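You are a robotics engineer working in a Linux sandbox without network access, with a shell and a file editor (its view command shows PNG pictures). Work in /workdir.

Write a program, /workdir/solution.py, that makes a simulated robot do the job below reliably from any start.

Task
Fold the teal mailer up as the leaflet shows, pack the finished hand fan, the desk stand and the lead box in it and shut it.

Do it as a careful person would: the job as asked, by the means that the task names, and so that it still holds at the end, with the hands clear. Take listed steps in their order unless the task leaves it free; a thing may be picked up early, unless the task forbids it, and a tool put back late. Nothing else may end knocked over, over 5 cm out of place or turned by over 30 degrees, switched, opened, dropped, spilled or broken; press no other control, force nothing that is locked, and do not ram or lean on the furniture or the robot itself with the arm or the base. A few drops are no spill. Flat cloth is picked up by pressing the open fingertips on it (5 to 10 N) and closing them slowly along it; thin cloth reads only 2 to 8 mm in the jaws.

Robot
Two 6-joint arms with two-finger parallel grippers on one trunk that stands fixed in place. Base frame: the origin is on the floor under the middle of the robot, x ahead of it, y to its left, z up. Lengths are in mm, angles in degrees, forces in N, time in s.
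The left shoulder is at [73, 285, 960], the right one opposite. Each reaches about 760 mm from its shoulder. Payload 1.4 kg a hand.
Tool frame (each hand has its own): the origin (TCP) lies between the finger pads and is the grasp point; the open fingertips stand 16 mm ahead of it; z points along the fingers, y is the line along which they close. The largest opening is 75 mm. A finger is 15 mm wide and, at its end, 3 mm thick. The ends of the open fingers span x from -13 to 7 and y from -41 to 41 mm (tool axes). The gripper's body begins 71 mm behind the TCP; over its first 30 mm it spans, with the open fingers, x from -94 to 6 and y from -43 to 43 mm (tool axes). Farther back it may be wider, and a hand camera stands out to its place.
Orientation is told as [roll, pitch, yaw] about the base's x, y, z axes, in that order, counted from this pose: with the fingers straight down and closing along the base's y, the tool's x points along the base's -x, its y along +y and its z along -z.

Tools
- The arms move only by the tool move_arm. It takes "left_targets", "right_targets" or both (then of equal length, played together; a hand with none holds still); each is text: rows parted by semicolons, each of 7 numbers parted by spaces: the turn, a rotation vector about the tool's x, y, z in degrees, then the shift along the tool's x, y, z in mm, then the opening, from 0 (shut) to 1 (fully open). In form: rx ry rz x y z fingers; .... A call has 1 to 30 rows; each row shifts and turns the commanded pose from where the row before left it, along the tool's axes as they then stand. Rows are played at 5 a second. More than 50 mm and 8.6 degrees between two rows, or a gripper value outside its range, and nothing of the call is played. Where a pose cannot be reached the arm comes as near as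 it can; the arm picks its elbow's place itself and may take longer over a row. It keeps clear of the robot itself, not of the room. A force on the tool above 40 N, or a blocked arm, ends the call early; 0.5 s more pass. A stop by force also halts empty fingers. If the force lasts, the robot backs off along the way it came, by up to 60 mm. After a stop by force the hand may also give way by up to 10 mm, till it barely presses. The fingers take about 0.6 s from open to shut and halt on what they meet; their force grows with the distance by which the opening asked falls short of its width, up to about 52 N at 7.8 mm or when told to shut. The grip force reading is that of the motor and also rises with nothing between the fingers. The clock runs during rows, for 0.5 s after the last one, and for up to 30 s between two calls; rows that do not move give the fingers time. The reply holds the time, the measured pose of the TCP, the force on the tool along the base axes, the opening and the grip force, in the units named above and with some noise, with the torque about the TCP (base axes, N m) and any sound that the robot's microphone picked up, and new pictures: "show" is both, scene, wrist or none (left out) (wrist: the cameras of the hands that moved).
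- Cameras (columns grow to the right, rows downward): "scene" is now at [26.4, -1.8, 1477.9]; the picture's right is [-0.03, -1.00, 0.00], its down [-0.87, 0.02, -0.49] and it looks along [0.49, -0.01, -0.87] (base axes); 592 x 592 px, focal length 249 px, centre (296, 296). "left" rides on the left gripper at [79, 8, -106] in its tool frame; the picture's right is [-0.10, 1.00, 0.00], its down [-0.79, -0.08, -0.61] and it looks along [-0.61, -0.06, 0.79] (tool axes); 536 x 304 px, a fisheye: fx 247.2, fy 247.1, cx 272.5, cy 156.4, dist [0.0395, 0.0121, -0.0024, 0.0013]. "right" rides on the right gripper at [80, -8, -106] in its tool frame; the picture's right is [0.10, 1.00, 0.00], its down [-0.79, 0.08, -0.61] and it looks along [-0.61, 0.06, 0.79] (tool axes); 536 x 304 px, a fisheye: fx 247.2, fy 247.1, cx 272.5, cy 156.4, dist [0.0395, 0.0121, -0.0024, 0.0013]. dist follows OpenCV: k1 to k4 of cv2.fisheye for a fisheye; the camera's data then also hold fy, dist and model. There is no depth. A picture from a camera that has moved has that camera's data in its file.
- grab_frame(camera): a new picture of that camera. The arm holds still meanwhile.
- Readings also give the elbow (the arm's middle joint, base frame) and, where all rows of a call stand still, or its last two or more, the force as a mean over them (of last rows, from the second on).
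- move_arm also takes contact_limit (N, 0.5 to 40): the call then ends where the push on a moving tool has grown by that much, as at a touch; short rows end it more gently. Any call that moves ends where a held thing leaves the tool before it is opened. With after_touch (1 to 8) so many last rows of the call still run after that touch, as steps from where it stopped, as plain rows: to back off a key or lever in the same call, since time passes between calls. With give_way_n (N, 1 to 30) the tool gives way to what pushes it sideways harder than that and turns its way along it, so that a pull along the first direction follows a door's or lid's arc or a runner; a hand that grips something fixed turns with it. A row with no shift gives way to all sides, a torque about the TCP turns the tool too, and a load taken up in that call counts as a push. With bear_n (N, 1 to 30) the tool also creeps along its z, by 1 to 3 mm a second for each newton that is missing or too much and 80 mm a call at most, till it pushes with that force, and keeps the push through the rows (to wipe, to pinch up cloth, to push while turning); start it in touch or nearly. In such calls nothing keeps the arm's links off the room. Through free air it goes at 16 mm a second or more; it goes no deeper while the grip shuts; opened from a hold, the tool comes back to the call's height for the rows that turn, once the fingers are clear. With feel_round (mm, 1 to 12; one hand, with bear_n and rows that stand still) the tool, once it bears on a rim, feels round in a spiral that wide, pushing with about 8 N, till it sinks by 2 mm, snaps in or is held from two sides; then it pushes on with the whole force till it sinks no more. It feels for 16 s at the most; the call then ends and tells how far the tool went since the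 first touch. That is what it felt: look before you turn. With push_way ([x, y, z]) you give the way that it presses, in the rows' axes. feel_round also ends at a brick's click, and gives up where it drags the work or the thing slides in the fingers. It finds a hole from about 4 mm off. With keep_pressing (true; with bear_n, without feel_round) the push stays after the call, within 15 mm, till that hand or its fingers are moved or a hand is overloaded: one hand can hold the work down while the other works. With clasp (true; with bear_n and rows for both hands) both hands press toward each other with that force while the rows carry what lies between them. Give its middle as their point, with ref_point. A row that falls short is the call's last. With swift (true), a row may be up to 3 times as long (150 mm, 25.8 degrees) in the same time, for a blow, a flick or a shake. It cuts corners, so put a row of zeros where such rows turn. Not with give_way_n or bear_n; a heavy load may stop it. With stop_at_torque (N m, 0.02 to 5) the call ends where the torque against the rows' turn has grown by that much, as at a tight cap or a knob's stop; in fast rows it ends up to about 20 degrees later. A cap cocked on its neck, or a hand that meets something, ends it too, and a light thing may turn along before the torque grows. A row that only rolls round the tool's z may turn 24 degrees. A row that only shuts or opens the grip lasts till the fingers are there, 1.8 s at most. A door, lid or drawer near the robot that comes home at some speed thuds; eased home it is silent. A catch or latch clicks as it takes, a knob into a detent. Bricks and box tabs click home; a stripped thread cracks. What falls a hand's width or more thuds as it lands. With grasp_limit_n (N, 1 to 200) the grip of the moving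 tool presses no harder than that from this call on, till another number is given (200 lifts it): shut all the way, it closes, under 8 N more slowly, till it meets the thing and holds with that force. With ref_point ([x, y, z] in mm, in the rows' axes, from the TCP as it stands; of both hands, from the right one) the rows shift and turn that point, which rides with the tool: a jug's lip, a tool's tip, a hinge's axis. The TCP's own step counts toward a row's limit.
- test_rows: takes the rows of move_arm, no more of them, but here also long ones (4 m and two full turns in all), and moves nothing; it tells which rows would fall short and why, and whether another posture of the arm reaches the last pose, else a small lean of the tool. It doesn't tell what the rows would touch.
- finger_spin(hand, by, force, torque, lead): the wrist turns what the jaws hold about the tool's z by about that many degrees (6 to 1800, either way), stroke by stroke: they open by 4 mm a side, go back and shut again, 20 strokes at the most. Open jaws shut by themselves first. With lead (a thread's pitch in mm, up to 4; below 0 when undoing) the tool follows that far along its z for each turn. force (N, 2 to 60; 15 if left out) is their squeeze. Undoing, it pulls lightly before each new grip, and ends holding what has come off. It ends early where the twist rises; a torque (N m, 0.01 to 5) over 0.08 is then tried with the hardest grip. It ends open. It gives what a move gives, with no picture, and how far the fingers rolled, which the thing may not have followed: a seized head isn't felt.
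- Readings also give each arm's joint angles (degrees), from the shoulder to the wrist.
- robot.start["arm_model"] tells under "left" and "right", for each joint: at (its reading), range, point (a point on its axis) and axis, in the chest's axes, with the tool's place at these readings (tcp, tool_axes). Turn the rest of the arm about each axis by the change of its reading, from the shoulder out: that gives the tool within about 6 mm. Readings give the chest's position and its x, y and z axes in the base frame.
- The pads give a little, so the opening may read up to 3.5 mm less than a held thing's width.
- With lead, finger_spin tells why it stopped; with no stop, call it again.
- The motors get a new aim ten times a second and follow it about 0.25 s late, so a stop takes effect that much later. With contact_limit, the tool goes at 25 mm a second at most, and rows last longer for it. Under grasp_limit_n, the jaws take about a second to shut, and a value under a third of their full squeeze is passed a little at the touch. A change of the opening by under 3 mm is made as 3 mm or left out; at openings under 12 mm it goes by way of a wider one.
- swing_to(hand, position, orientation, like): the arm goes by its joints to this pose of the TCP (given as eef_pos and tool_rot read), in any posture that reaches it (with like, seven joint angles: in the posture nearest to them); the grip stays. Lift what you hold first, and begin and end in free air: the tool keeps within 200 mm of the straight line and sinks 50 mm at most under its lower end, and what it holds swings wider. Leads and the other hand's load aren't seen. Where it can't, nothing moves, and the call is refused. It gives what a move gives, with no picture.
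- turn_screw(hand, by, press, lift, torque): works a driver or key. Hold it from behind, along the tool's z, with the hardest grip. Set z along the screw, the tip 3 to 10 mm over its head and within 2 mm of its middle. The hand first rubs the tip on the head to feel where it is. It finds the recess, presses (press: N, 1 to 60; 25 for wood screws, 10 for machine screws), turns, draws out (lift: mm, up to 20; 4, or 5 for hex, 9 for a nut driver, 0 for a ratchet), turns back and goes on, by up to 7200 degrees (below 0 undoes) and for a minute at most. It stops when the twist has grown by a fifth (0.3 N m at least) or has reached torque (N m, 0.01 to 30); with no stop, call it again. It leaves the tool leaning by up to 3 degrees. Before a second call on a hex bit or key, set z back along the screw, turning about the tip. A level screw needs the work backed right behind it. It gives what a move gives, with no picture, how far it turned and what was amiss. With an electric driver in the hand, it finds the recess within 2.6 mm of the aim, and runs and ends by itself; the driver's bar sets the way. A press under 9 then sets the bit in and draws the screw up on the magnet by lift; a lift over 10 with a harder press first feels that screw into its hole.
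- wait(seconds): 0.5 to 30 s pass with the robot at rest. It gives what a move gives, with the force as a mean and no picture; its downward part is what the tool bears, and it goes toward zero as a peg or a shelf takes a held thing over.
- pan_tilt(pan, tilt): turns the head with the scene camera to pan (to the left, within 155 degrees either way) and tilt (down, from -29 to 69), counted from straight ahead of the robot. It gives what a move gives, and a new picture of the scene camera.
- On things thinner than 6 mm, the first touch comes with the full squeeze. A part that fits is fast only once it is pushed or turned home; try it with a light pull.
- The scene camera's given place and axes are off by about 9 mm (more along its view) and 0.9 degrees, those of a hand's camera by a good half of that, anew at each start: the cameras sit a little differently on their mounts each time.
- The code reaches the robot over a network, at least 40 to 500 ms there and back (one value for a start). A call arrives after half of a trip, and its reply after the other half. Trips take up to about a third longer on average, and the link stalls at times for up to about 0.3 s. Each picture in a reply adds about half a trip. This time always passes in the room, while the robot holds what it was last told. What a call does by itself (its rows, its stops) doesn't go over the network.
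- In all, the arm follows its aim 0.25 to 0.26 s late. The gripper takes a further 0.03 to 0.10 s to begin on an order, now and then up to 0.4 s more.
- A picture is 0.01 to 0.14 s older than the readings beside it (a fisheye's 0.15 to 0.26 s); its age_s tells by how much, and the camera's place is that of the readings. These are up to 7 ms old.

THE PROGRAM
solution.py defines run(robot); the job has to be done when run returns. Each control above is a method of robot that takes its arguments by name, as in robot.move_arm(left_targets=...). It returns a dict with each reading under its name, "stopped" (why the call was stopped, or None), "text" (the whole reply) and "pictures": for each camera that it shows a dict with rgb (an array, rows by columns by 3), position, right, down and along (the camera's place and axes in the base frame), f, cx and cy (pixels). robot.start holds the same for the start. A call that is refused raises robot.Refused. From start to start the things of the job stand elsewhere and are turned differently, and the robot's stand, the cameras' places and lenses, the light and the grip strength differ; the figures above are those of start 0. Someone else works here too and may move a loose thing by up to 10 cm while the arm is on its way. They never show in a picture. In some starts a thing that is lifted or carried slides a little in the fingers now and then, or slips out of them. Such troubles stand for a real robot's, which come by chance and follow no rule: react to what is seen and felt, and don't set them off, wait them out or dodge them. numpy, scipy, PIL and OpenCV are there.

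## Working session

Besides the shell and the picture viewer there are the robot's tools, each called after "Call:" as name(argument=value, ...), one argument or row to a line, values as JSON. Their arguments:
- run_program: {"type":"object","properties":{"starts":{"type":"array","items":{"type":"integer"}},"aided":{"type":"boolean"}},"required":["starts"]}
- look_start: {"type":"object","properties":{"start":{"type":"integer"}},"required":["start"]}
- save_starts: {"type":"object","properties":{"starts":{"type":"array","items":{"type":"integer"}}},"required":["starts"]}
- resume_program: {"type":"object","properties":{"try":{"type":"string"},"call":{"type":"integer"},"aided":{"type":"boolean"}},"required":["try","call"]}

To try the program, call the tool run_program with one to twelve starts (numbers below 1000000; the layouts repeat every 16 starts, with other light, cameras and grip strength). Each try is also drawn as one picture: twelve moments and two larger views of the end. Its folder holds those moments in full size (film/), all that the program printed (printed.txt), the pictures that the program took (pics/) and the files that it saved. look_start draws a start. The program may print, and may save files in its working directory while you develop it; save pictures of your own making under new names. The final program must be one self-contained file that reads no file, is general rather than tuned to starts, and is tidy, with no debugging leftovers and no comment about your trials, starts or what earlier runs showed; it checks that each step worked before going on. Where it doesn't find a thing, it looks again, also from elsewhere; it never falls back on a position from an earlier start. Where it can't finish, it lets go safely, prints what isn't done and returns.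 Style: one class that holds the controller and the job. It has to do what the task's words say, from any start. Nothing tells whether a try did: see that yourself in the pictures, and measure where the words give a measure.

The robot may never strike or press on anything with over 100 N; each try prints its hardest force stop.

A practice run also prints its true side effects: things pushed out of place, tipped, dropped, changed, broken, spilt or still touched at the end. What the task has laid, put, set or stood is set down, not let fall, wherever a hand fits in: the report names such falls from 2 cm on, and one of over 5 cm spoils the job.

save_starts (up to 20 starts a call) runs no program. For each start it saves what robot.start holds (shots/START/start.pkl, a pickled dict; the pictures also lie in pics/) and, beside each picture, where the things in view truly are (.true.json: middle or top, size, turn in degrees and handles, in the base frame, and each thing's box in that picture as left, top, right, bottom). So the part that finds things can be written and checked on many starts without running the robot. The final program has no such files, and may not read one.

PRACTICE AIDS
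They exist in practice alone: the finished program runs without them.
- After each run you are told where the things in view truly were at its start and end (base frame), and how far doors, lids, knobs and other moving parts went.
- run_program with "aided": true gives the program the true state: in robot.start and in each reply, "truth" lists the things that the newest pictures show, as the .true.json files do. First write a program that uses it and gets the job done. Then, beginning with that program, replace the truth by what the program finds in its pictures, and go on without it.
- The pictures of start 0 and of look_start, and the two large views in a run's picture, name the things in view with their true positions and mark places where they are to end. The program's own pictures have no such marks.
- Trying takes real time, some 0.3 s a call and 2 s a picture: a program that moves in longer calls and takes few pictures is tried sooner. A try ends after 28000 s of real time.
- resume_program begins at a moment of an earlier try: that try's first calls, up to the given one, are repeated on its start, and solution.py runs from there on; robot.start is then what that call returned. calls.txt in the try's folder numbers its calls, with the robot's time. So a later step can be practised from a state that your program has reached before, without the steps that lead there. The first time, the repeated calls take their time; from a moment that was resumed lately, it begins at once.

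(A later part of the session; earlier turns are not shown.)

Call:
run_program(
  starts=[3,10,12,14,5,7,1,2],
  aided=true,
)

```text
start 3: the program ran to its end; ended at 725 s after 499 calls; force stops 0; side effects: none; picture: runs/083_start3/film.png
truly, at the start (base frame, mm): teal mailer middle [350.0, 96.0, 741.0], turned -118.0 degrees; finished hand fan middle [426.0, 397.0, 762.0], turned -12.0 degrees; teal mailer inside top [353.0, 94.0, 743.0], turned -118.0 degrees; desk stand middle [368.0, -256.0, 753.0], turned 163.0 degrees; lead box middle [623.0, -174.0, 751.0], turned 146.0 degrees; teal mailer right back ear middle [369.0, -71.0, 741.0], turned to 0.0 degrees (shut 90.0, open 0.0); teal mailer right wall top middle [265.0, -65.0, 741.0], turned to 0.0 degrees (shut 90.0, open 0.0); teal mailer right outer wall middle [282.0, -33.0, 741.0], turned to 0.0 degrees (shut 90.0, open 0.0); teal mailer right inner wall middle [249.0, -96.0, 741.0], turned to 0.0 degrees (shut 90.0, open 0.0); teal mailer left outer wall middle [418.0, 225.0, 741.0], turned to 0.0 degrees (shut 90.0, open 0.0); teal mailer left front ear middle [330.0, 263.0, 741.0], turned to -0.0 degrees (shut 90.0, open 0.0); teal mailer front wall middle [265.0, 141.0, 741.0], turned to 0.0 degrees (shut 90.0, open 0.0); teal mailer left wall top middle [435.0, 257.0, 741.0], turned to 0.0 degrees (shut 90.0, open 0.0); teal mailer right lid wing middle [461.0, -106.0, 741.0], turned to 0.0 degrees (shut 90.0, open 0.0); teal mailer left back ear middle [499.0, 174.0, 741.0], turned to 0.0 degrees (shut 90.0, open 0.0); teal mailer back wall middle [435.0, 51.0, 741.0], turned to -0.0 degrees (shut 90.0, open 0.0)
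truly, at the end (base frame, mm): folded orange t-shirt middle [405.0, -487.0, 769.0], turned -92.0 degrees; folded orange t-shirt middle [415.0, -485.0, 749.0], turned -92.0 degrees; black charging lead middle [329.0, 663.0, 742.0]; teal mailer right wall top middle [418.0, -132.0, 807.0], turned to 84.3 degrees (shut 90.0, open 0.0); teal mailer right outer wall middle [418.0, -135.0, 774.0], turned to 89.6 degrees (shut 90.0, open 0.0); teal mailer right inner wall middle [418.0, -128.0, 775.0], turned to 95.1 degrees (shut 90.0, open 0.0); teal mailer left wall top middle [415.0, 88.0, 807.0], turned to 80.7 degrees (shut 90.0, open 0.0); teal mailer left outer wall middle [415.0, 92.0, 774.0], turned to 89.6 degrees (shut 90.0, open 0.0); teal mailer left inner wall middle [415.0, 85.0, 776.0], turned to 98.6 degrees (shut 90.0, open 0.0)
truly, parts that move: teal mailer right back ear turns from 90 (shut) to 0 (open) degrees: 0 at the start, -30.4 to 144.3 on the way, 89.8 at the end; teal mailer right wall top turns from 90 (shut) to 0 (open) degrees: 0 at the start, 0 to 91.1 on the way, 84.3 at the end; teal mailer right outer wall turns from 90 (shut) to 0 (open) degrees: 0 at the start, 0 to 90.5 on the way, 89.6 at the end; teal mailer right inner wall turns from 90 (shut) to 0 (open) degrees: 0 at the start, 0 to 111.5 on the way, 95.1 at the end; teal mailer left outer wall turns from 90 (shut) to 0 (open) degrees: 0 at the start, -1.6 to 90.5 on the way, 89.6 at the end; teal mailer left front ear turns from 90 (shut) to 0 (open) degrees: -0 at the start, -0 to 162.4 on the way, 89.6 at the end; teal mailer front wall turns from 90 (shut) to 0 (open) degrees: 0 at the start, 0 to 108.1 on the way, 89.2 at the end; teal mailer left wall top turns from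 90 (shut) to 0 (open) degrees: 0 at the start, 0 to 92.1 on the way, 80.7 at the end

start 10: the program ran to its end; ended at 396 s after 274 calls; force stops 0; side effects: none; picture: runs/083_start10/film.png
truly, at the start (base frame, mm): teal mailer middle [395.0, 107.0, 741.0], turned -100.0 degrees; finished hand fan middle [456.0, 464.0, 762.0], turned -155.0 degrees; teal mailer inside top [399.0, 107.0, 743.0], turned -100.0 degrees; desk stand middle [418.0, -201.0, 753.0], turned -65.0 degrees; lead box middle [625.0, -131.0, 751.0], turned 55.0 degrees; teal mailer left front ear middle [324.0, 260.0, 741.0], turned to -0.0 degrees (shut 90.0, open 0.0); teal mailer right front ear middle [277.0, -13.0, 741.0], turned to -0.0 degrees (shut 90.0, open 0.0); teal mailer left outer wall middle [419.0, 251.0, 741.0], turned to 0.0 degrees (shut 90.0, open 0.0); teal mailer front wall middle [300.0, 123.0, 741.0], turned to 0.0 degrees (shut 90.0, open 0.0); teal mailer right wall top middle [364.0, -72.0, 741.0], turned to 0.0 degrees (shut 90.0, open 0.0); teal mailer right inner wall middle [358.0, -107.0, 741.0], turned to 0.0 degrees (shut 90.0, open 0.0); teal mailer right outer wall middle [370.0, -37.0, 741.0], turned to 0.0 degrees (shut 90.0, open 0.0); teal mailer left wall top middle [425.0, 286.0, 741.0], turned to 0.0 degrees (shut 90.0, open 0.0); teal mailer left inner wall middle [431.0, 321.0, 741.0], turned to 0.0 degrees (shut 90.0, open 0.0); teal mailer left back ear middle [512.0, 228.0, 741.0], turned to 0.0 degrees (shut 90.0, open 0.0); teal mailer right back ear middle [465.0, -45.0, 741.0], turned to 0.0 degrees (shut 90.0, open 0.0)
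truly, at the end (base frame, mm): teal mailer middle [292.0, 76.0, 802.0], turned -93.0 degrees; finished hand fan middle [529.0, 442.0, 762.0], turned 104.0 degrees; teal mailer inside top [295.0, 76.0, 799.0], turned -93.0 degrees; desk stand middle [516.0, -256.0, 753.0], turned 180.0 degrees; lead box middle [515.0, -188.0, 751.0], turned 0.0 degrees; teal mailer left inner wall middle [306.0, 293.0, 803.0], turned to 1.2 degrees (shut 90.0, open 0.0); teal mailer left front ear middle [299.0, 214.0, 885.0], turned to 0.9 degrees (shut 90.0, open 0.0); teal mailer left wall top middle [303.0, 257.0, 802.0], turned to 1.1 degrees (shut 90.0, open 0.0); teal mailer left outer wall middle [300.0, 222.0, 802.0], turned to 0.8 degrees (shut 90.0, open 0.0); folded orange t-shirt middle [459.0, -436.0, 769.0], turned -91.0 degrees; folded orange t-shirt middle [466.0, -437.0, 749.0], turned -92.0 degrees; teal mailer left back ear middle [352.0, 212.0, 742.0], turned to -0.2 degrees (shut 90.0, open 0.0); teal mailer front wall middle [293.0, 76.0, 886.0], turned to 62.3 degrees (shut 90.0, open 0.0); teal mailer left lid wing middle [449.0, 194.0, 742.0], turned to 0.2 degrees (shut 90.0, open 0.0); teal mailer right wall top middle [335.0, -82.0, 820.0], turned to 30.0 degrees (shut 90.0, open 0.0); black charging lead middle [379.0, 713.0, 742.0]
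truly, parts that move: teal mailer left front ear turns from 90 (shut) to 0 (open) degrees: -0 at the start, -0 to 2.1 on the way, 0.9 at the end; teal mailer right front ear turns from 90 (shut) to 0 (open) degrees: -0 at the start, -0 to 172 on the way, 87.4 at the end; teal mailer left outer wall turns from 90 (shut) to 0 (open) degrees: 0 at the start, -1.1 to 2.3 on the way, 0.8 at the end; teal mailer front wall turns from 90 (shut) to 0 (open) degrees: 0 at the start, 0 to 108.3 on the way, 62.3 at the end; teal mailer right wall top turns from 90 (shut) to 0 (open) degrees: 0 at the start, 0 to 61.6 on the way, 30 at the end; teal mailer right inner wall turns from 90 (shut) to 0 (open) degrees: 0 at the start, 0 to 117 on the way, 62.4 at the end; teal mailer right outer wall turns from 90 (shut) to 0 (open) degrees: 0 at the start, -0.1 to 91 on the way, 50.7 at the end; teal mailer left wall top turns from 90 (shut) to 0 (open) degrees: 0 at the start, 0 to 2.5 on the way, 1.1 at the end

start 12: the program ran to its end; ended at 714 s after 506 calls; force stops 0; side effects: none; picture: runs/083_start12/film.png
truly, at the start (base frame, mm): teal mailer middle [390.0, -35.0, 741.0], turned -60.0 degrees; finished hand fan middle [712.0, 297.0, 762.0], turned 38.0 degrees; teal mailer inside top [394.0, -33.0, 743.0], turned -60.0 degrees; desk stand middle [319.0, -350.0, 753.0], turned 114.0 degrees; lead box middle [567.0, -337.0, 751.0], turned -130.0 degrees; teal mailer left outer wall middle [317.0, 91.0, 741.0], turned to 0.0 degrees (shut 90.0, open 0.0); teal mailer left wall top middle [299.0, 122.0, 741.0], turned to 0.0 degrees (shut 90.0, open 0.0); teal mailer right front ear middle [378.0, -203.0, 741.0], turned to -0.0 degrees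 (shut 90.0, open 0.0); teal mailer left inner wall middle [281.0, 152.0, 741.0], turned to 0.0 degrees (shut 90.0, open 0.0); teal mailer left back ear middle [403.0, 132.0, 741.0], turned to 0.0 degrees (shut 90.0, open 0.0); teal mailer left front ear middle [238.0, 37.0, 741.0], turned to -0.0 degrees (shut 90.0, open 0.0); teal mailer front wall middle [307.0, -84.0, 741.0], turned to 0.0 degrees (shut 90.0, open 0.0); teal mailer right outer wall middle [464.0, -161.0, 741.0], turned to 0.0 degrees (shut 90.0, open 0.0); teal mailer right wall top middle [482.0, -192.0, 741.0], turned to 0.0 degrees (shut 90.0, open 0.0); teal mailer back wall middle [474.0, 13.0, 741.0], turned to -0.0 degrees (shut 90.0, open 0.0); teal mailer right inner wall middle [500.0, -223.0, 741.0], turned to 0.0 degrees (shut 90.0, open 0.0)
truly, at the end (base frame, mm): black charging lead middle [379.0, 563.0, 742.0]; folded orange t-shirt middle [449.0, -582.0, 769.0], turned -89.0 degrees; folded orange t-shirt middle [464.0, -583.0, 749.0], turned -91.0 degrees; narrow black plug middle [501.0, 538.0, 745.0], turned -90.0 degrees; teal mailer right wall top middle [413.0, -130.0, 807.0], turned to 79.8 degrees (shut 90.0, open 0.0); wide black plug middle [502.0, 586.0, 745.0], turned -90.0 degrees; teal mailer right outer wall middle [413.0, -133.0, 774.0], turned to 89.7 degrees (shut 90.0, open 0.0); teal mailer right inner wall middle [413.0, -126.0, 776.0], turned to 99.4 degrees (shut 90.0, open 0.0); teal mailer left wall top middle [412.0, 90.0, 807.0], turned to 80.4 degrees (shut 90.0, open 0.0); teal mailer left outer wall middle [411.0, 94.0, 774.0], turned to 89.7 degrees (shut 90.0, open 0.0); teal mailer left inner wall middle [412.0, 86.0, 776.0], turned to 98.9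 degrees (shut 90.0, open 0.0); narrow yellow plug middle [501.0, 673.0, 745.0], turned -90.0 degrees
truly, parts that move: teal mailer left outer wall turns from 90 (shut) to 0 (open) degrees: 0 at the start, 0 to 90.5 on the way, 89.7 at the end; teal mailer left wall top turns from 90 (shut) to 0 (open) degrees: 0 at the start, 0 to 83.2 on the way, 80.4 at the end; teal mailer right front ear turns from 90 (shut) to 0 (open) degrees: -0 at the start, -0 to 156.1 on the way, 89.6 at the end; teal mailer left inner wall turns from 90 (shut) to 0 (open) degrees: 0 at the start, 0 to 112.5 on the way, 98.9 at the end; teal mailer left back ear turns from 90 (shut) to 0 (open) degrees: 0 at the start, -25.4 to 141.9 on the way, 89.6 at the end; teal mailer left front ear turns from 90 (shut) to 0 (open) degrees: -0 at the start, -0 to 164.9 on the way, 89.6 at the end; teal mailer front wall turns from 90 (shut) to 0 (open) degrees: 0 at the start, 0 to 107.9 on the way, 89.2 at the end; teal mailer right outer wall turns from 90 (shut) to 0 (open) degrees: 0 at the start, -2.7 to 90.4 on the way, 89.7 at the end

start 14: the program ran to its end; ended at 873 s after 581 calls; force stops 0; side effects: none; picture: runs/083_start14/film.png
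truly, at the start (base frame, mm): teal mailer middle [298.0, -44.0, 741.0], turned -62.0 degrees; finished hand fan middle [479.0, 287.0, 762.0], turned 12.0 degrees; teal mailer inside top [301.0, -42.0, 743.0], turned -62.0 degrees; desk stand middle [414.0, -341.0, 753.0], turned 155.0 degrees; lead box middle [528.0, -286.0, 751.0], turned 22.0 degrees; teal mailer left outer wall middle [230.0, 85.0, 741.0], turned to 0.0 degrees (shut 90.0, open 0.0); teal mailer left back ear middle [317.0, 123.0, 741.0], turned to 0.0 degrees (shut 90.0, open 0.0); teal mailer left wall top middle [213.0, 117.0, 741.0], turned to 0.0 degrees (shut 90.0, open 0.0); teal mailer back wall middle [383.0, 1.0, 741.0], turned to -0.0 degrees (shut 90.0, open 0.0); teal mailer left front ear middle [149.0, 35.0, 741.0], turned to -0.0 degrees (shut 90.0, open 0.0); teal mailer left inner wall middle [197.0, 148.0, 741.0], turned to 0.0 degrees (shut 90.0, open 0.0); teal mailer front wall middle [212.0, -89.0, 741.0], turned to 0.0 degrees (shut 90.0, open 0.0); teal mailer left lid wing middle [409.0, 157.0, 741.0], turned to 0.0 degrees (shut 90.0, open 0.0); teal mailer lid middle [467.0, 45.0, 741.0], turned to -0.0 degrees (shut 90.0, open 0.0); folded orange t-shirt middle [360.0, -574.0, 769.0], turned -89.0 degrees; folded orange t-shirt middle [366.0, -582.0, 749.0], turned -91.0 degrees
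truly, at the end (base frame, mm): teal mailer middle [310.0, -130.0, 741.0], turned -179.0 degrees; finished hand fan middle [314.0, -119.0, 765.0], turned -175.0 degrees; teal mailer inside top [311.0, -134.0, 743.0], turned -179.0 degrees; desk stand middle [373.0, -171.0, 756.0], turned -178.0 degrees; lead box middle [265.0, -175.0, 754.0], turned 1.0 degrees; teal mailer lid middle [312.0, -198.0, 869.0], turned to -1.4 degrees (shut 90.0, open 0.0); teal mailer right lid wing middle [190.0, -187.0, 871.0], turned to 34.3 degrees (shut 90.0, open 0.0); teal mailer back wall middle [312.0, -194.0, 774.0], turned to 89.0 degrees (shut 90.0, open 0.0); teal mailer tuck flap middle [311.0, -171.0, 928.0], turned to 98.7 degrees (shut 90.0, open 0.0); teal mailer right wall top middle [200.0, -132.0, 807.0], turned to 78.3 degrees (shut 90.0, open 0.0); teal mailer right inner wall middle [204.0, -132.0, 776.0], turned to 100.9 degrees (shut 90.0, open 0.0); teal mailer right outer wall middle [197.0, -132.0, 774.0], turned to 89.7 degrees (shut 90.0, open 0.0); teal mailer left lid wing middle [428.0, -176.0, 871.0], turned to 52.6 degrees (shut 90.0, open 0.0); teal mailer left wall top middle [421.0, -127.0, 807.0], turned to 76.8 degrees (shut 90.0, open 0.0); teal mailer left inner wall middle [417.0, -127.0, 776.0], turned to 102.4 degrees (shut 90.0, open 0.0); teal mailer front wall middle [309.0, -66.0, 774.0], turned to 89.5 degrees (shut 90.0, open 0.0)
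truly, parts that move: teal mailer left outer wall turns from 90 (shut) to 0 (open) degrees: 0 at the start, 0 to 90.5 on the way, 89.7 at the end; teal mailer left back ear turns from 90 (shut) to 0 (open) degrees: 0 at the start, -16.8 to 143.5 on the way, 89.6 at the end; teal mailer left wall top turns from 90 (shut) to 0 (open) degrees: 0 at the start, 0 to 80.3 on the way, 76.8 at the end; teal mailer back wall turns from 90 (shut) to 0 (open) degrees: -0 at the start, -0 to 91.2 on the way, 89 at the end; teal mailer left front ear turns from 90 (shut) to 0 (open) degrees: -0 at the start, -0 to 164.2 on the way, 89.6 at the end; teal mailer left inner wall turns from 90 (shut) to 0 (open) degrees: 0 at the start, 0 to 114.6 on the way, 102.4 at the end; teal mailer front wall turns from 90 (shut) to 0 (open) degrees: 0 at the start, 0 to 108.1 on the way, 89.5 at the end; teal mailer left lid wing turns from 90 (shut) to 0 (open) degrees: 0 at the start, -14.3 to 100.5 on the way, 52.6 at the end

start 5: the program ran to its end; ended at 825 s after 576 calls; force stops 1, the hardest at 40 N; side effects: none; picture: runs/083_start5/film.png
truly, at the start (base frame, mm): teal mailer middle [382.0, 16.0, 741.0], turned -84.0 degrees; finished hand fan middle [464.0, 368.0, 762.0], turned 22.0 degrees; teal mailer inside top [386.0, 16.0, 743.0], turned -84.0 degrees; desk stand middle [654.0, -219.0, 753.0], turned -115.0 degrees; lead box middle [561.0, -212.0, 751.0], turned -129.0 degrees; teal mailer left front ear middle [272.0, 143.0, 741.0], turned to -0.0 degrees (shut 90.0, open 0.0); teal mailer front wall middle [286.0, 5.0, 741.0], turned to 0.0 degrees (shut 90.0, open 0.0); teal mailer left outer wall middle [365.0, 161.0, 741.0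], turned to 0.0 degrees (shut 90.0, open 0.0); teal mailer left wall top middle [361.0, 196.0, 741.0], turned to 0.0 degrees (shut 90.0, open 0.0); teal mailer left inner wall middle [357.0, 232.0, 741.0], turned to 0.0 degrees (shut 90.0, open 0.0); folded orange t-shirt middle [460.0, -524.0, 769.0], turned -89.0 degrees; folded orange t-shirt middle [466.0, -532.0, 749.0], turned -91.0 degrees; teal mailer left back ear middle [461.0, 164.0, 741.0], turned to 0.0 degrees (shut 90.0, open 0.0); teal mailer right front ear middle [303.0, -133.0, 741.0], turned to -0.0 degrees (shut 90.0, open 0.0); teal mailer back wall middle [478.0, 27.0, 741.0], turned to -0.0 degrees (shut 90.0, open 0.0); teal mailer right outer wall middle [398.0, -129.0, 741.0], turned to 0.0 degrees (shut 90.0, open 0.0)
truly, at the end (base frame, mm): teal mailer middle [315.0, -94.0, 741.0], turned -147.0 degrees; finished hand fan middle [314.0, -80.0, 765.0], turned -145.0 degrees; teal mailer inside top [317.0, -98.0, 743.0], turned -147.0 degrees; desk stand middle [397.0, -92.0, 756.0], turned -147.0 degrees; lead box middle [305.0, -154.0, 754.0], turned -147.0 degrees; teal mailer right lid wing middle [243.0, -201.0, 871.0], turned to 46.5 degrees (shut 90.0, open 0.0); black charging lead middle [379.0, 613.0, 742.0]; folded orange t-shirt middle [460.0, -524.0, 769.0], turned -89.0 degrees; teal mailer right wall top middle [223.0, -154.0, 807.0], turned to 77.6 degrees (shut 90.0, open 0.0); teal mailer lid middle [352.0, -151.0, 869.0], turned to -1.3 degrees (shut 90.0, open 0.0); teal mailer tuck flap middle [338.0, -129.0, 931.0], turned to 91.5 degrees (shut 90.0, open 0.0); folded orange t-shirt middle [466.0, -532.0, 749.0], turned -91.0 degrees; teal mailer right outer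 wall middle [220.0, -156.0, 774.0], turned to 89.7 degrees (shut 90.0, open 0.0); teal mailer right inner wall middle [226.0, -152.0, 776.0], turned to 101.7 degrees (shut 90.0, open 0.0); teal mailer back wall middle [350.0, -149.0, 774.0], turned to 88.9 degrees (shut 90.0, open 0.0); teal mailer right front ear middle [203.0, -124.0, 773.0], turned to 89.6 degrees (shut 90.0, open 0.0)
truly, parts that move: teal mailer left front ear turns from 90 (shut) to 0 (open) degrees: -0 at the start, -0 to 160.1 on the way, 89.6 at the end; teal mailer front wall turns from 90 (shut) to 0 (open) degrees: 0 at the start, 0 to 108.6 on the way, 89.5 at the end; teal mailer left outer wall turns from 90 (shut) to 0 (open) degrees: 0 at the start, -1.3 to 90.5 on the way, 89.7 at the end; teal mailer left wall top turns from 90 (shut) to 0 (open) degrees: 0 at the start, 0 to 92.7 on the way, 80.2 at the end; teal mailer left inner wall turns from 90 (shut) to 0 (open) degrees: 0 at the start, 0 to 109.1 on the way, 99.1 at the end; teal mailer left back ear turns from 90 (shut) to 0 (open) degrees: 0 at the start, -17.8 to 166.9 on the way, 89.6 at the end; teal mailer right front ear turns from 90 (shut) to 0 (open) degrees: -0 at the start, -0 to 168.9 on the way, 89.6 at the end; teal mailer back wall turns from 90 (shut) to 0 (open) degrees: -0 at the start, -0.1 to 92.1 on the way, 88.9 at the end

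start 7: the program ran to its end; ended at 936 s after 494 calls; force stops 0; side effects: none; picture: runs/083_start7/film.png
truly, at the start (base frame, mm): teal mailer middle [418.0, 53.0, 741.0], turned -109.0 degrees; finished hand fan middle [584.0, 278.0, 762.0], turned 148.0 degrees; teal mailer inside top [422.0, 52.0, 743.0], turned -109.0 degrees; desk stand middle [567.0, -212.0, 753.0], turned 3.0 degrees; lead box middle [363.0, -275.0, 751.0], turned 17.0 degrees; teal mailer front wall middle [327.0, 84.0, 741.0], turned to 0.0 degrees (shut 90.0, open 0.0); teal mailer right inner wall middle [348.0, -153.0, 741.0], turned to 0.0 degrees (shut 90.0, open 0.0); teal mailer right wall top middle [359.0, -119.0, 741.0], turned to 0.0 degrees (shut 90.0, open 0.0); teal mailer left front ear middle [373.0, 215.0, 741.0], turned to -0.0 degrees (shut 90.0, open 0.0); teal mailer right outer wall middle [371.0, -85.0, 741.0], turned to 0.0 degrees (shut 90.0, open 0.0); teal mailer right front ear middle [283.0, -47.0, 741.0], turned to -0.0 degrees (shut 90.0, open 0.0); teal mailer left outer wall middle [466.0, 191.0, 741.0], turned to 0.0 degrees (shut 90.0, open 0.0); teal mailer right back ear middle [463.0, -109.0, 741.0], turned to 0.0 degrees (shut 90.0, open 0.0); teal mailer left wall top middle [477.0, 225.0, 741.0], turned to 0.0 degrees (shut 90.0, open 0.0); teal mailer back wall middle [510.0, 22.0, 741.0], turned to -0.0 degrees (shut 90.0, open 0.0); teal mailer left inner wall middle [489.0, 258.0, 741.0], turned to 0.0 degrees (shut 90.0, open 0.0)
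truly, at the end (base frame, mm): folded orange t-shirt middle [460.0, -524.0, 769.0], turned -89.0 degrees; folded orange t-shirt middle [466.0, -532.0, 749.0], turned -91.0 degrees; black charging lead middle [379.0, 613.0, 742.0]; narrow black plug middle [501.0, 588.0, 745.0], turned -90.0 degrees; teal mailer right wall top middle [412.0, -126.0, 807.0], turned to 82.6 degrees (shut 90.0, open 0.0); teal mailer right outer wall middle [412.0, -129.0, 774.0], turned to 89.6 degrees (shut 90.0, open 0.0); teal mailer right inner wall middle [412.0, -122.0, 775.0], turned to 96.7 degrees (shut 90.0, open 0.0); teal mailer left wall top middle [404.0, 94.0, 807.0], turned to 80.6 degrees (shut 90.0, open 0.0); wide black plug middle [502.0, 636.0, 745.0], turned -90.0 degrees; teal mailer left outer wall middle [404.0, 98.0, 774.0], turned to 89.7 degrees (shut 90.0, open 0.0); teal mailer left inner wall middle [404.0, 91.0, 776.0], turned to 98.7 degrees (shut 90.0, open 0.0)
truly, parts that move: teal mailer front wall turns from 90 (shut) to 0 (open) degrees: 0 at the start, 0 to 108.2 on the way, 89.2 at the end; teal mailer right inner wall turns from 90 (shut) to 0 (open) degrees: 0 at the start, 0 to 113.7 on the way, 96.7 at the end; teal mailer right wall top turns from 90 (shut) to 0 (open) degrees: 0 at the start, 0 to 92.6 on the way, 82.6 at the end; teal mailer left front ear turns from 90 (shut) to 0 (open) degrees: -0 at the start, -0 to 172 on the way, 89.6 at the end; teal mailer right outer wall turns from 90 (shut) to 0 (open) degrees: 0 at the start, 0 to 90.4 on the way, 89.6 at the end; teal mailer right front ear turns from 90 (shut) to 0 (open) degrees: -0 at the start, -0 to 169.8 on the way, 89.8 at the end; teal mailer left outer wall turns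 from 90 (shut) to 0 (open) degrees: 0 at the start, -1.6 to 90.6 on the way, 89.7 at the end; teal mailer right back ear turns from 90 (shut) to 0 (open) degrees: 0 at the start, -37.2 to 143.2 on the way, 89.6 at the end

start 1: the program ran to its end; ended at 715 s after 510 calls; force stops 0; side effects: none; picture: runs/083_start1/film.png
truly, at the start (base frame, mm): teal mailer middle [417.0, -3.0, 741.0], turned -65.0 degrees; finished hand fan middle [507.0, 414.0, 762.0], turned 165.0 degrees; teal mailer inside top [420.0, -1.0, 743.0], turned -65.0 degrees; desk stand middle [375.0, -258.0, 753.0], turned -84.0 degrees; lead box middle [651.0, -118.0, 751.0], turned 3.0 degrees; teal mailer left inner wall middle [324.0, 194.0, 741.0], turned to 0.0 degrees (shut 90.0, open 0.0); teal mailer left wall top middle [339.0, 162.0, 741.0], turned to 0.0 degrees (shut 90.0, open 0.0); teal mailer front wall middle [330.0, -44.0, 741.0], turned to 0.0 degrees (shut 90.0, open 0.0); teal mailer left outer wall middle [355.0, 129.0, 741.0], turned to 0.0 degrees (shut 90.0, open 0.0); teal mailer left back ear middle [444.0, 163.0, 741.0], turned to 0.0 degrees (shut 90.0, open 0.0); teal mailer right front ear middle [390.0, -169.0, 741.0], turned to -0.0 degrees (shut 90.0, open 0.0); teal mailer left front ear middle [272.0, 82.0, 741.0], turned to -0.0 degrees (shut 90.0, open 0.0); teal mailer right outer wall middle [479.0, -135.0, 741.0], turned to 0.0 degrees (shut 90.0, open 0.0); teal mailer left lid wing middle [537.0, 193.0, 741.0], turned to 0.0 degrees (shut 90.0, open 0.0); teal mailer right wall top middle [494.0, -167.0, 741.0], turned to 0.0 degrees (shut 90.0, open 0.0); teal mailer back wall middle [504.0, 38.0, 741.0], turned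 to -0.0 degrees (shut 90.0, open 0.0)
truly, at the end (base frame, mm): folded orange t-shirt middle [455.0, -490.0, 769.0], turned -91.0 degrees; folded orange t-shirt middle [465.0, -488.0, 749.0], turned -92.0 degrees; black charging lead middle [379.0, 663.0, 742.0]; teal mailer right wall top middle [419.0, -129.0, 807.0], turned to 81.7 degrees (shut 90.0, open 0.0); teal mailer right outer wall middle [419.0, -132.0, 774.0], turned to 89.6 degrees (shut 90.0, open 0.0); teal mailer right inner wall middle [419.0, -125.0, 775.0], turned to 97.6 degrees (shut 90.0, open 0.0); narrow black plug middle [501.0, 639.0, 745.0], turned -90.0 degrees; teal mailer left wall top middle [420.0, 91.0, 807.0], turned to 79.7 degrees (shut 90.0, open 0.0); teal mailer left outer wall middle [420.0, 95.0, 774.0], turned to 89.7 degrees (shut 90.0, open 0.0); teal mailer left inner wall middle [420.0, 88.0, 776.0], turned to 99.6 degrees (shut 90.0, open 0.0); wide black plug middle [502.0, 686.0, 745.0], turned -90.0 degrees
truly, parts that move: teal mailer left inner wall turns from 90 (shut) to 0 (open) degrees: 0 at the start, 0 to 113.5 on the way, 99.6 at the end; teal mailer left wall top turns from 90 (shut) to 0 (open) degrees: 0 at the start, 0 to 92.3 on the way, 79.7 at the end; teal mailer front wall turns from 90 (shut) to 0 (open) degrees: 0 at the start, 0 to 108.2 on the way, 89.2 at the end; teal mailer left outer wall turns from 90 (shut) to 0 (open) degrees: 0 at the start, -0.6 to 90.4 on the way, 89.7 at the end; teal mailer left back ear turns from 90 (shut) to 0 (open) degrees: 0 at the start, -27.7 to 164.8 on the way, 89.6 at the end; teal mailer right front ear turns from 90 (shut) to 0 (open) degrees: -0 at the start, -0 to 156.8 on the way, 89.6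 at the end; teal mailer left front ear turns from 90 (shut) to 0 (open) degrees: -0 at the start, -0 to 159 on the way, 89.6 at the end; teal mailer right outer wall turns from 90 (shut) to 0 (open) degrees: 0 at the start, -0.6 to 90.4 on the way, 89.6 at the end

start 2: the program ran to its end; ended at 882 s after 522 calls; force stops 0; side effects: none; picture: runs/083_start2/film.png
truly, at the start (base frame, mm): teal mailer middle [329.0, -9.0, 741.0], turned -69.0 degrees; finished hand fan middle [342.0, 334.0, 762.0], turned -59.0 degrees; teal mailer inside top [333.0, -7.0, 743.0], turned -69.0 degrees; desk stand middle [599.0, -308.0, 753.0], turned -109.0 degrees; lead box middle [393.0, -351.0, 751.0], turned -92.0 degrees; teal mailer left outer wall middle [277.0, 128.0, 741.0], turned to 0.0 degrees (shut 90.0, open 0.0); teal mailer left front ear middle [191.0, 87.0, 741.0], turned to -0.0 degrees (shut 90.0, open 0.0); teal mailer left wall top middle [264.0, 161.0, 741.0], turned to 0.0 degrees (shut 90.0, open 0.0); teal mailer front wall middle [240.0, -43.0, 741.0], turned to 0.0 degrees (shut 90.0, open 0.0); teal mailer left inner wall middle [251.0, 194.0, 741.0], turned to 0.0 degrees (shut 90.0, open 0.0); teal mailer right front ear middle [290.0, -172.0, 741.0], turned to -0.0 degrees (shut 90.0, open 0.0); teal mailer left back ear middle [369.0, 155.0, 741.0], turned to 0.0 degrees (shut 90.0, open 0.0); teal mailer back wall middle [420.0, 26.0, 741.0], turned to -0.0 degrees (shut 90.0, open 0.0); teal mailer right outer wall middle [382.0, -145.0, 741.0], turned to 0.0 degrees (shut 90.0, open 0.0); teal mailer right wall top middle [395.0, -178.0, 741.0], turned to 0.0 degrees (shut 90.0, open 0.0); teal mailer right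 inner wall middle [408.0, -211.0, 741.0], turned to 0.0 degrees (shut 90.0, open 0.0)
truly, at the end (base frame, mm): black charging lead middle [279.0, 563.0, 742.0]; folded orange t-shirt middle [360.0, -574.0, 769.0], turned -89.0 degrees; folded orange t-shirt middle [366.0, -582.0, 749.0], turned -91.0 degrees; narrow black plug middle [401.0, 538.0, 745.0], turned -90.0 degrees; wide black plug middle [402.0, 586.0, 745.0], turned -90.0 degrees; teal mailer right wall top middle [409.0, -134.0, 807.0], turned to 80.5 degrees (shut 90.0, open 0.0); teal mailer right outer wall middle [409.0, -137.0, 774.0], turned to 89.7 degrees (shut 90.0, open 0.0); pink and blue fan jig middle [549.0, 543.0, 770.0], turned -90.0 degrees; teal mailer right inner wall middle [409.0, -130.0, 776.0], turned to 98.8 degrees (shut 90.0, open 0.0); teal mailer left wall top middle [413.0, 86.0, 807.0], turned to 81.9 degrees (shut 90.0, open 0.0); teal mailer left outer wall middle [413.0, 90.0, 774.0], turned to 89.6 degrees (shut 90.0, open 0.0); teal mailer left inner wall middle [413.0, 82.0, 775.0], turned to 97.4 degrees (shut 90.0, open 0.0)
truly, parts that move: teal mailer left outer wall turns from 90 (shut) to 0 (open) degrees: 0 at the start, -0.1 to 90.5 on the way, 89.6 at the end; teal mailer left front ear turns from 90 (shut) to 0 (open) degrees: -0 at the start, -0 to 154.4 on the way, 89.6 at the end; teal mailer left wall top turns from 90 (shut) to 0 (open) degrees: 0 at the start, 0 to 97.4 on the way, 81.9 at the end; teal mailer front wall turns from 90 (shut) to 0 (open) degrees: 0 at the start, 0 to 107.5 on the way, 89.2 at the end; teal mailer left inner wall turns from 90 (shut) to 0 (open) degrees: 0 at the start, 0 to 112 on the way, 97.4 at the end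; teal mailer right front ear turns from 90 (shut) to 0 (open) degrees: -0 at the start, -0 to 164.1 on the way, 89.6 at the end; teal mailer left back ear turns from 90 (shut) to 0 (open) degrees: 0 at the start, -29.1 to 157.2 on the way, 89.6 at the end; teal mailer back wall turns from 90 (shut) to 0 (open) degrees: -0 at the start, -0 to 92.1 on the way, 91.2 at the end
```

```bash
cd /workdir; cp -r dev dev_083; for s in 3 12 7 1 2 10 14 5; do echo "--- $s"; grep -E "BAD|EXC|Stopped|mailer is|items" runs/083_start$s/log.txt | tail -3 | cut -c1-220; grep -E "\] end" runs/083_start$s/log.txt | cut -c1-260; done
```

```text
--- 3
   items {' fan': (-20, -1, 25, -90, 0), 'tand': (38, 52, 16, -94, 0), ' box': (43, -43, 14, -90, 0)}
The mailer is folded, packed and shut.
   items {' fan': (-22, -1, 25, -91, 0), 'tand': (35, 53, 16, -92, 0), ' box': (43, -44, 14, -90, 0)}
[499 725s] end: l [-176.   449.6  202.4] e=[-2.6 -2.3 -1.6] r=1.0 F=[-0.9 -0.5  0. ] o=74.9 | box 417 -22 741 1 0 liw=99 low=90 lwt=81 riw=95 rwing=89 row=90 rwt=84  tabl=105.9,0.6 tabr=105.9,0.2
--- 12
   items {' fan': (-17, 2, 25, -90, 0), 'tand': (38, 47, 16, -89, 0), ' box': (43, -43, 14, -92, 0)}
The mailer is folded, packed and shut.
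   items {' fan': (-19, 1, 25, -89, 0), 'tand': (34, 48, 16, -88, 0), ' box': (44, -43, 14, -91, 0)}
[506 714s] end: l [-171.9  450.5  206.6] e=[-4.5 -2.8  2.6] r=0.8 F=[-1.3 -0.3 -1.3] o=75.1 | box 412 -20 741 0 0 liw=99 low=90 lwt=80 riw=99 rwing=89 row=90 rwt=80  tabl=105.9,0.7 tabr=105.8,0.7
--- 7
   items {' fan': (-19, -1, 25, -88, 0), 'tand': (37, 47, 16, 92, 0), ' box': (38, -48, 14, 93, 0)}
The mailer is folded, packed and shut.
   items {' fan': (-18, -1, 25, -89, 0), 'tand': (38, 47, 16, 92, 0), ' box': (38, -48, 14, 93, 0)}
[494 935s] end: l [-152.2  449.1  203.4] e=[-2.6 -2.  -0.6] r=0.8 F=[-1.6 -1.1 -0.6] o=74.8 | box 408 -16 741 2 0 liw=99 low=90 lwt=81 riw=97 rwing=89 row=90 rwt=83  tabl=105.9,0.6 tabr=105.8,0.4
--- 1
   items {' fan': (-19, 4, 25, -90, 0), 'tand': (40, 50, 16, -92, 0), ' box': (42, -44, 14, 90, 0)}
The mailer is folded, packed and shut.
   items {' fan': (-21, 5, 25, -90, 0), 'tand': (35, 52, 16, -89, 0), ' box': (42, -43, 14, 90, 0)}
[510 714s] end: l [-188.   445.4  205.5] e=[-5.  -2.5  1.5] r=1.2 F=[-1.  -1.7 -0.8] o=74.9 | box 420 -19 741 0 0 liw=100 low=90 lwt=80 riw=98 rwing=89 row=90 rwt=82  tabl=105.9,0.7 tabr=105.8,0.5
--- 2
   items {' fan': (-14, 0, 25, -85, 0), 'tand': (39, 48, 16, 91, 0), ' box': (44, -48, 14, -90, 0)}
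The mailer is folded, packed and shut.
   items {' fan': (-16, 0, 25, -85, 0), 'tand': (33, 50, 16, 94, 0), ' box': (44, -50, 14, -90, 0)}
[522 881s] end: l [-182.4  450.   204.9] e=[-2.4 -3.4  0.9] r=0.7 F=[-1.2 -1.1  0.4] o=75.0 | box 411 -24 741 -1 0 liw=97 low=90 lwt=82 riw=99 rwing=89 row=90 rwt=80  tabl=105.8,0.5 tabr=105.9,0.6
--- 10
Stopped: the right side wall does not roll over its ears. Not done: fold in the ears and the side walls; pack the desk stand, the lead box and the hand fan; tuck in the wings and the flap and shut the lid.
   items {' fan': (218, 378, 22, 107, 0), 'tand': (241, -320, 13, 183, 0), ' box': (237, -252, 11, 3, 0)}
[274 396s] end: l [-134.5  332.8  204.7] e=[-2.8 -2.6  0.7] r=0.8 F=[-1.6 -1.9 -0.1] o=74.8 | box 292 76 802 -3 70 fw=62 rwt=30 
--- 14
BAD wings in: lid -1.3
The mailer is folded, packed and shut.
   items {' fan': (-11, 4, 25, -86, 0), 'tand': (42, 62, 16, -89, 0), ' box': (44, -46, 14, 90, 0)}
[581 873s] end: l [-478.5  -40.4  188.5] e=[ 93.4  80.2 -15.5] r=33.9 F=[-0.1  1.5  1.2] o=74.7 | box 310 -130 741 -89 0 bw=89 fw=90 liw=102 lwing=53 lwt=77 riw=101 rwing=34 row=90 rwt=78 tf=99  tabl=105.8,1.1 tabr=105.8,0.9
--- 5
BAD wings in: lid -1.4
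Stopped: the lid does not stay shut. Not done: tuck in the wings and the flap and shut the lid.
   items {' fan': (-12, 7, 25, -88, 0), 'tand': (43, 70, 16, -90, 0), ' box': (45, -41, 14, -90, 0)}
[576 824s] end: l [-320.   414.8  203.3] e=[ 0.5  2.7 -0.7] r=0.7 F=[-1.4 -1.3 -0.9] o=75.0 | box 315 -94 741 -57 0 bw=89 rfe=90 riw=102 rwing=46 row=90 rwt=78 tf=92  tabl=105.9,0.7 tabr=105.9,1.0
```

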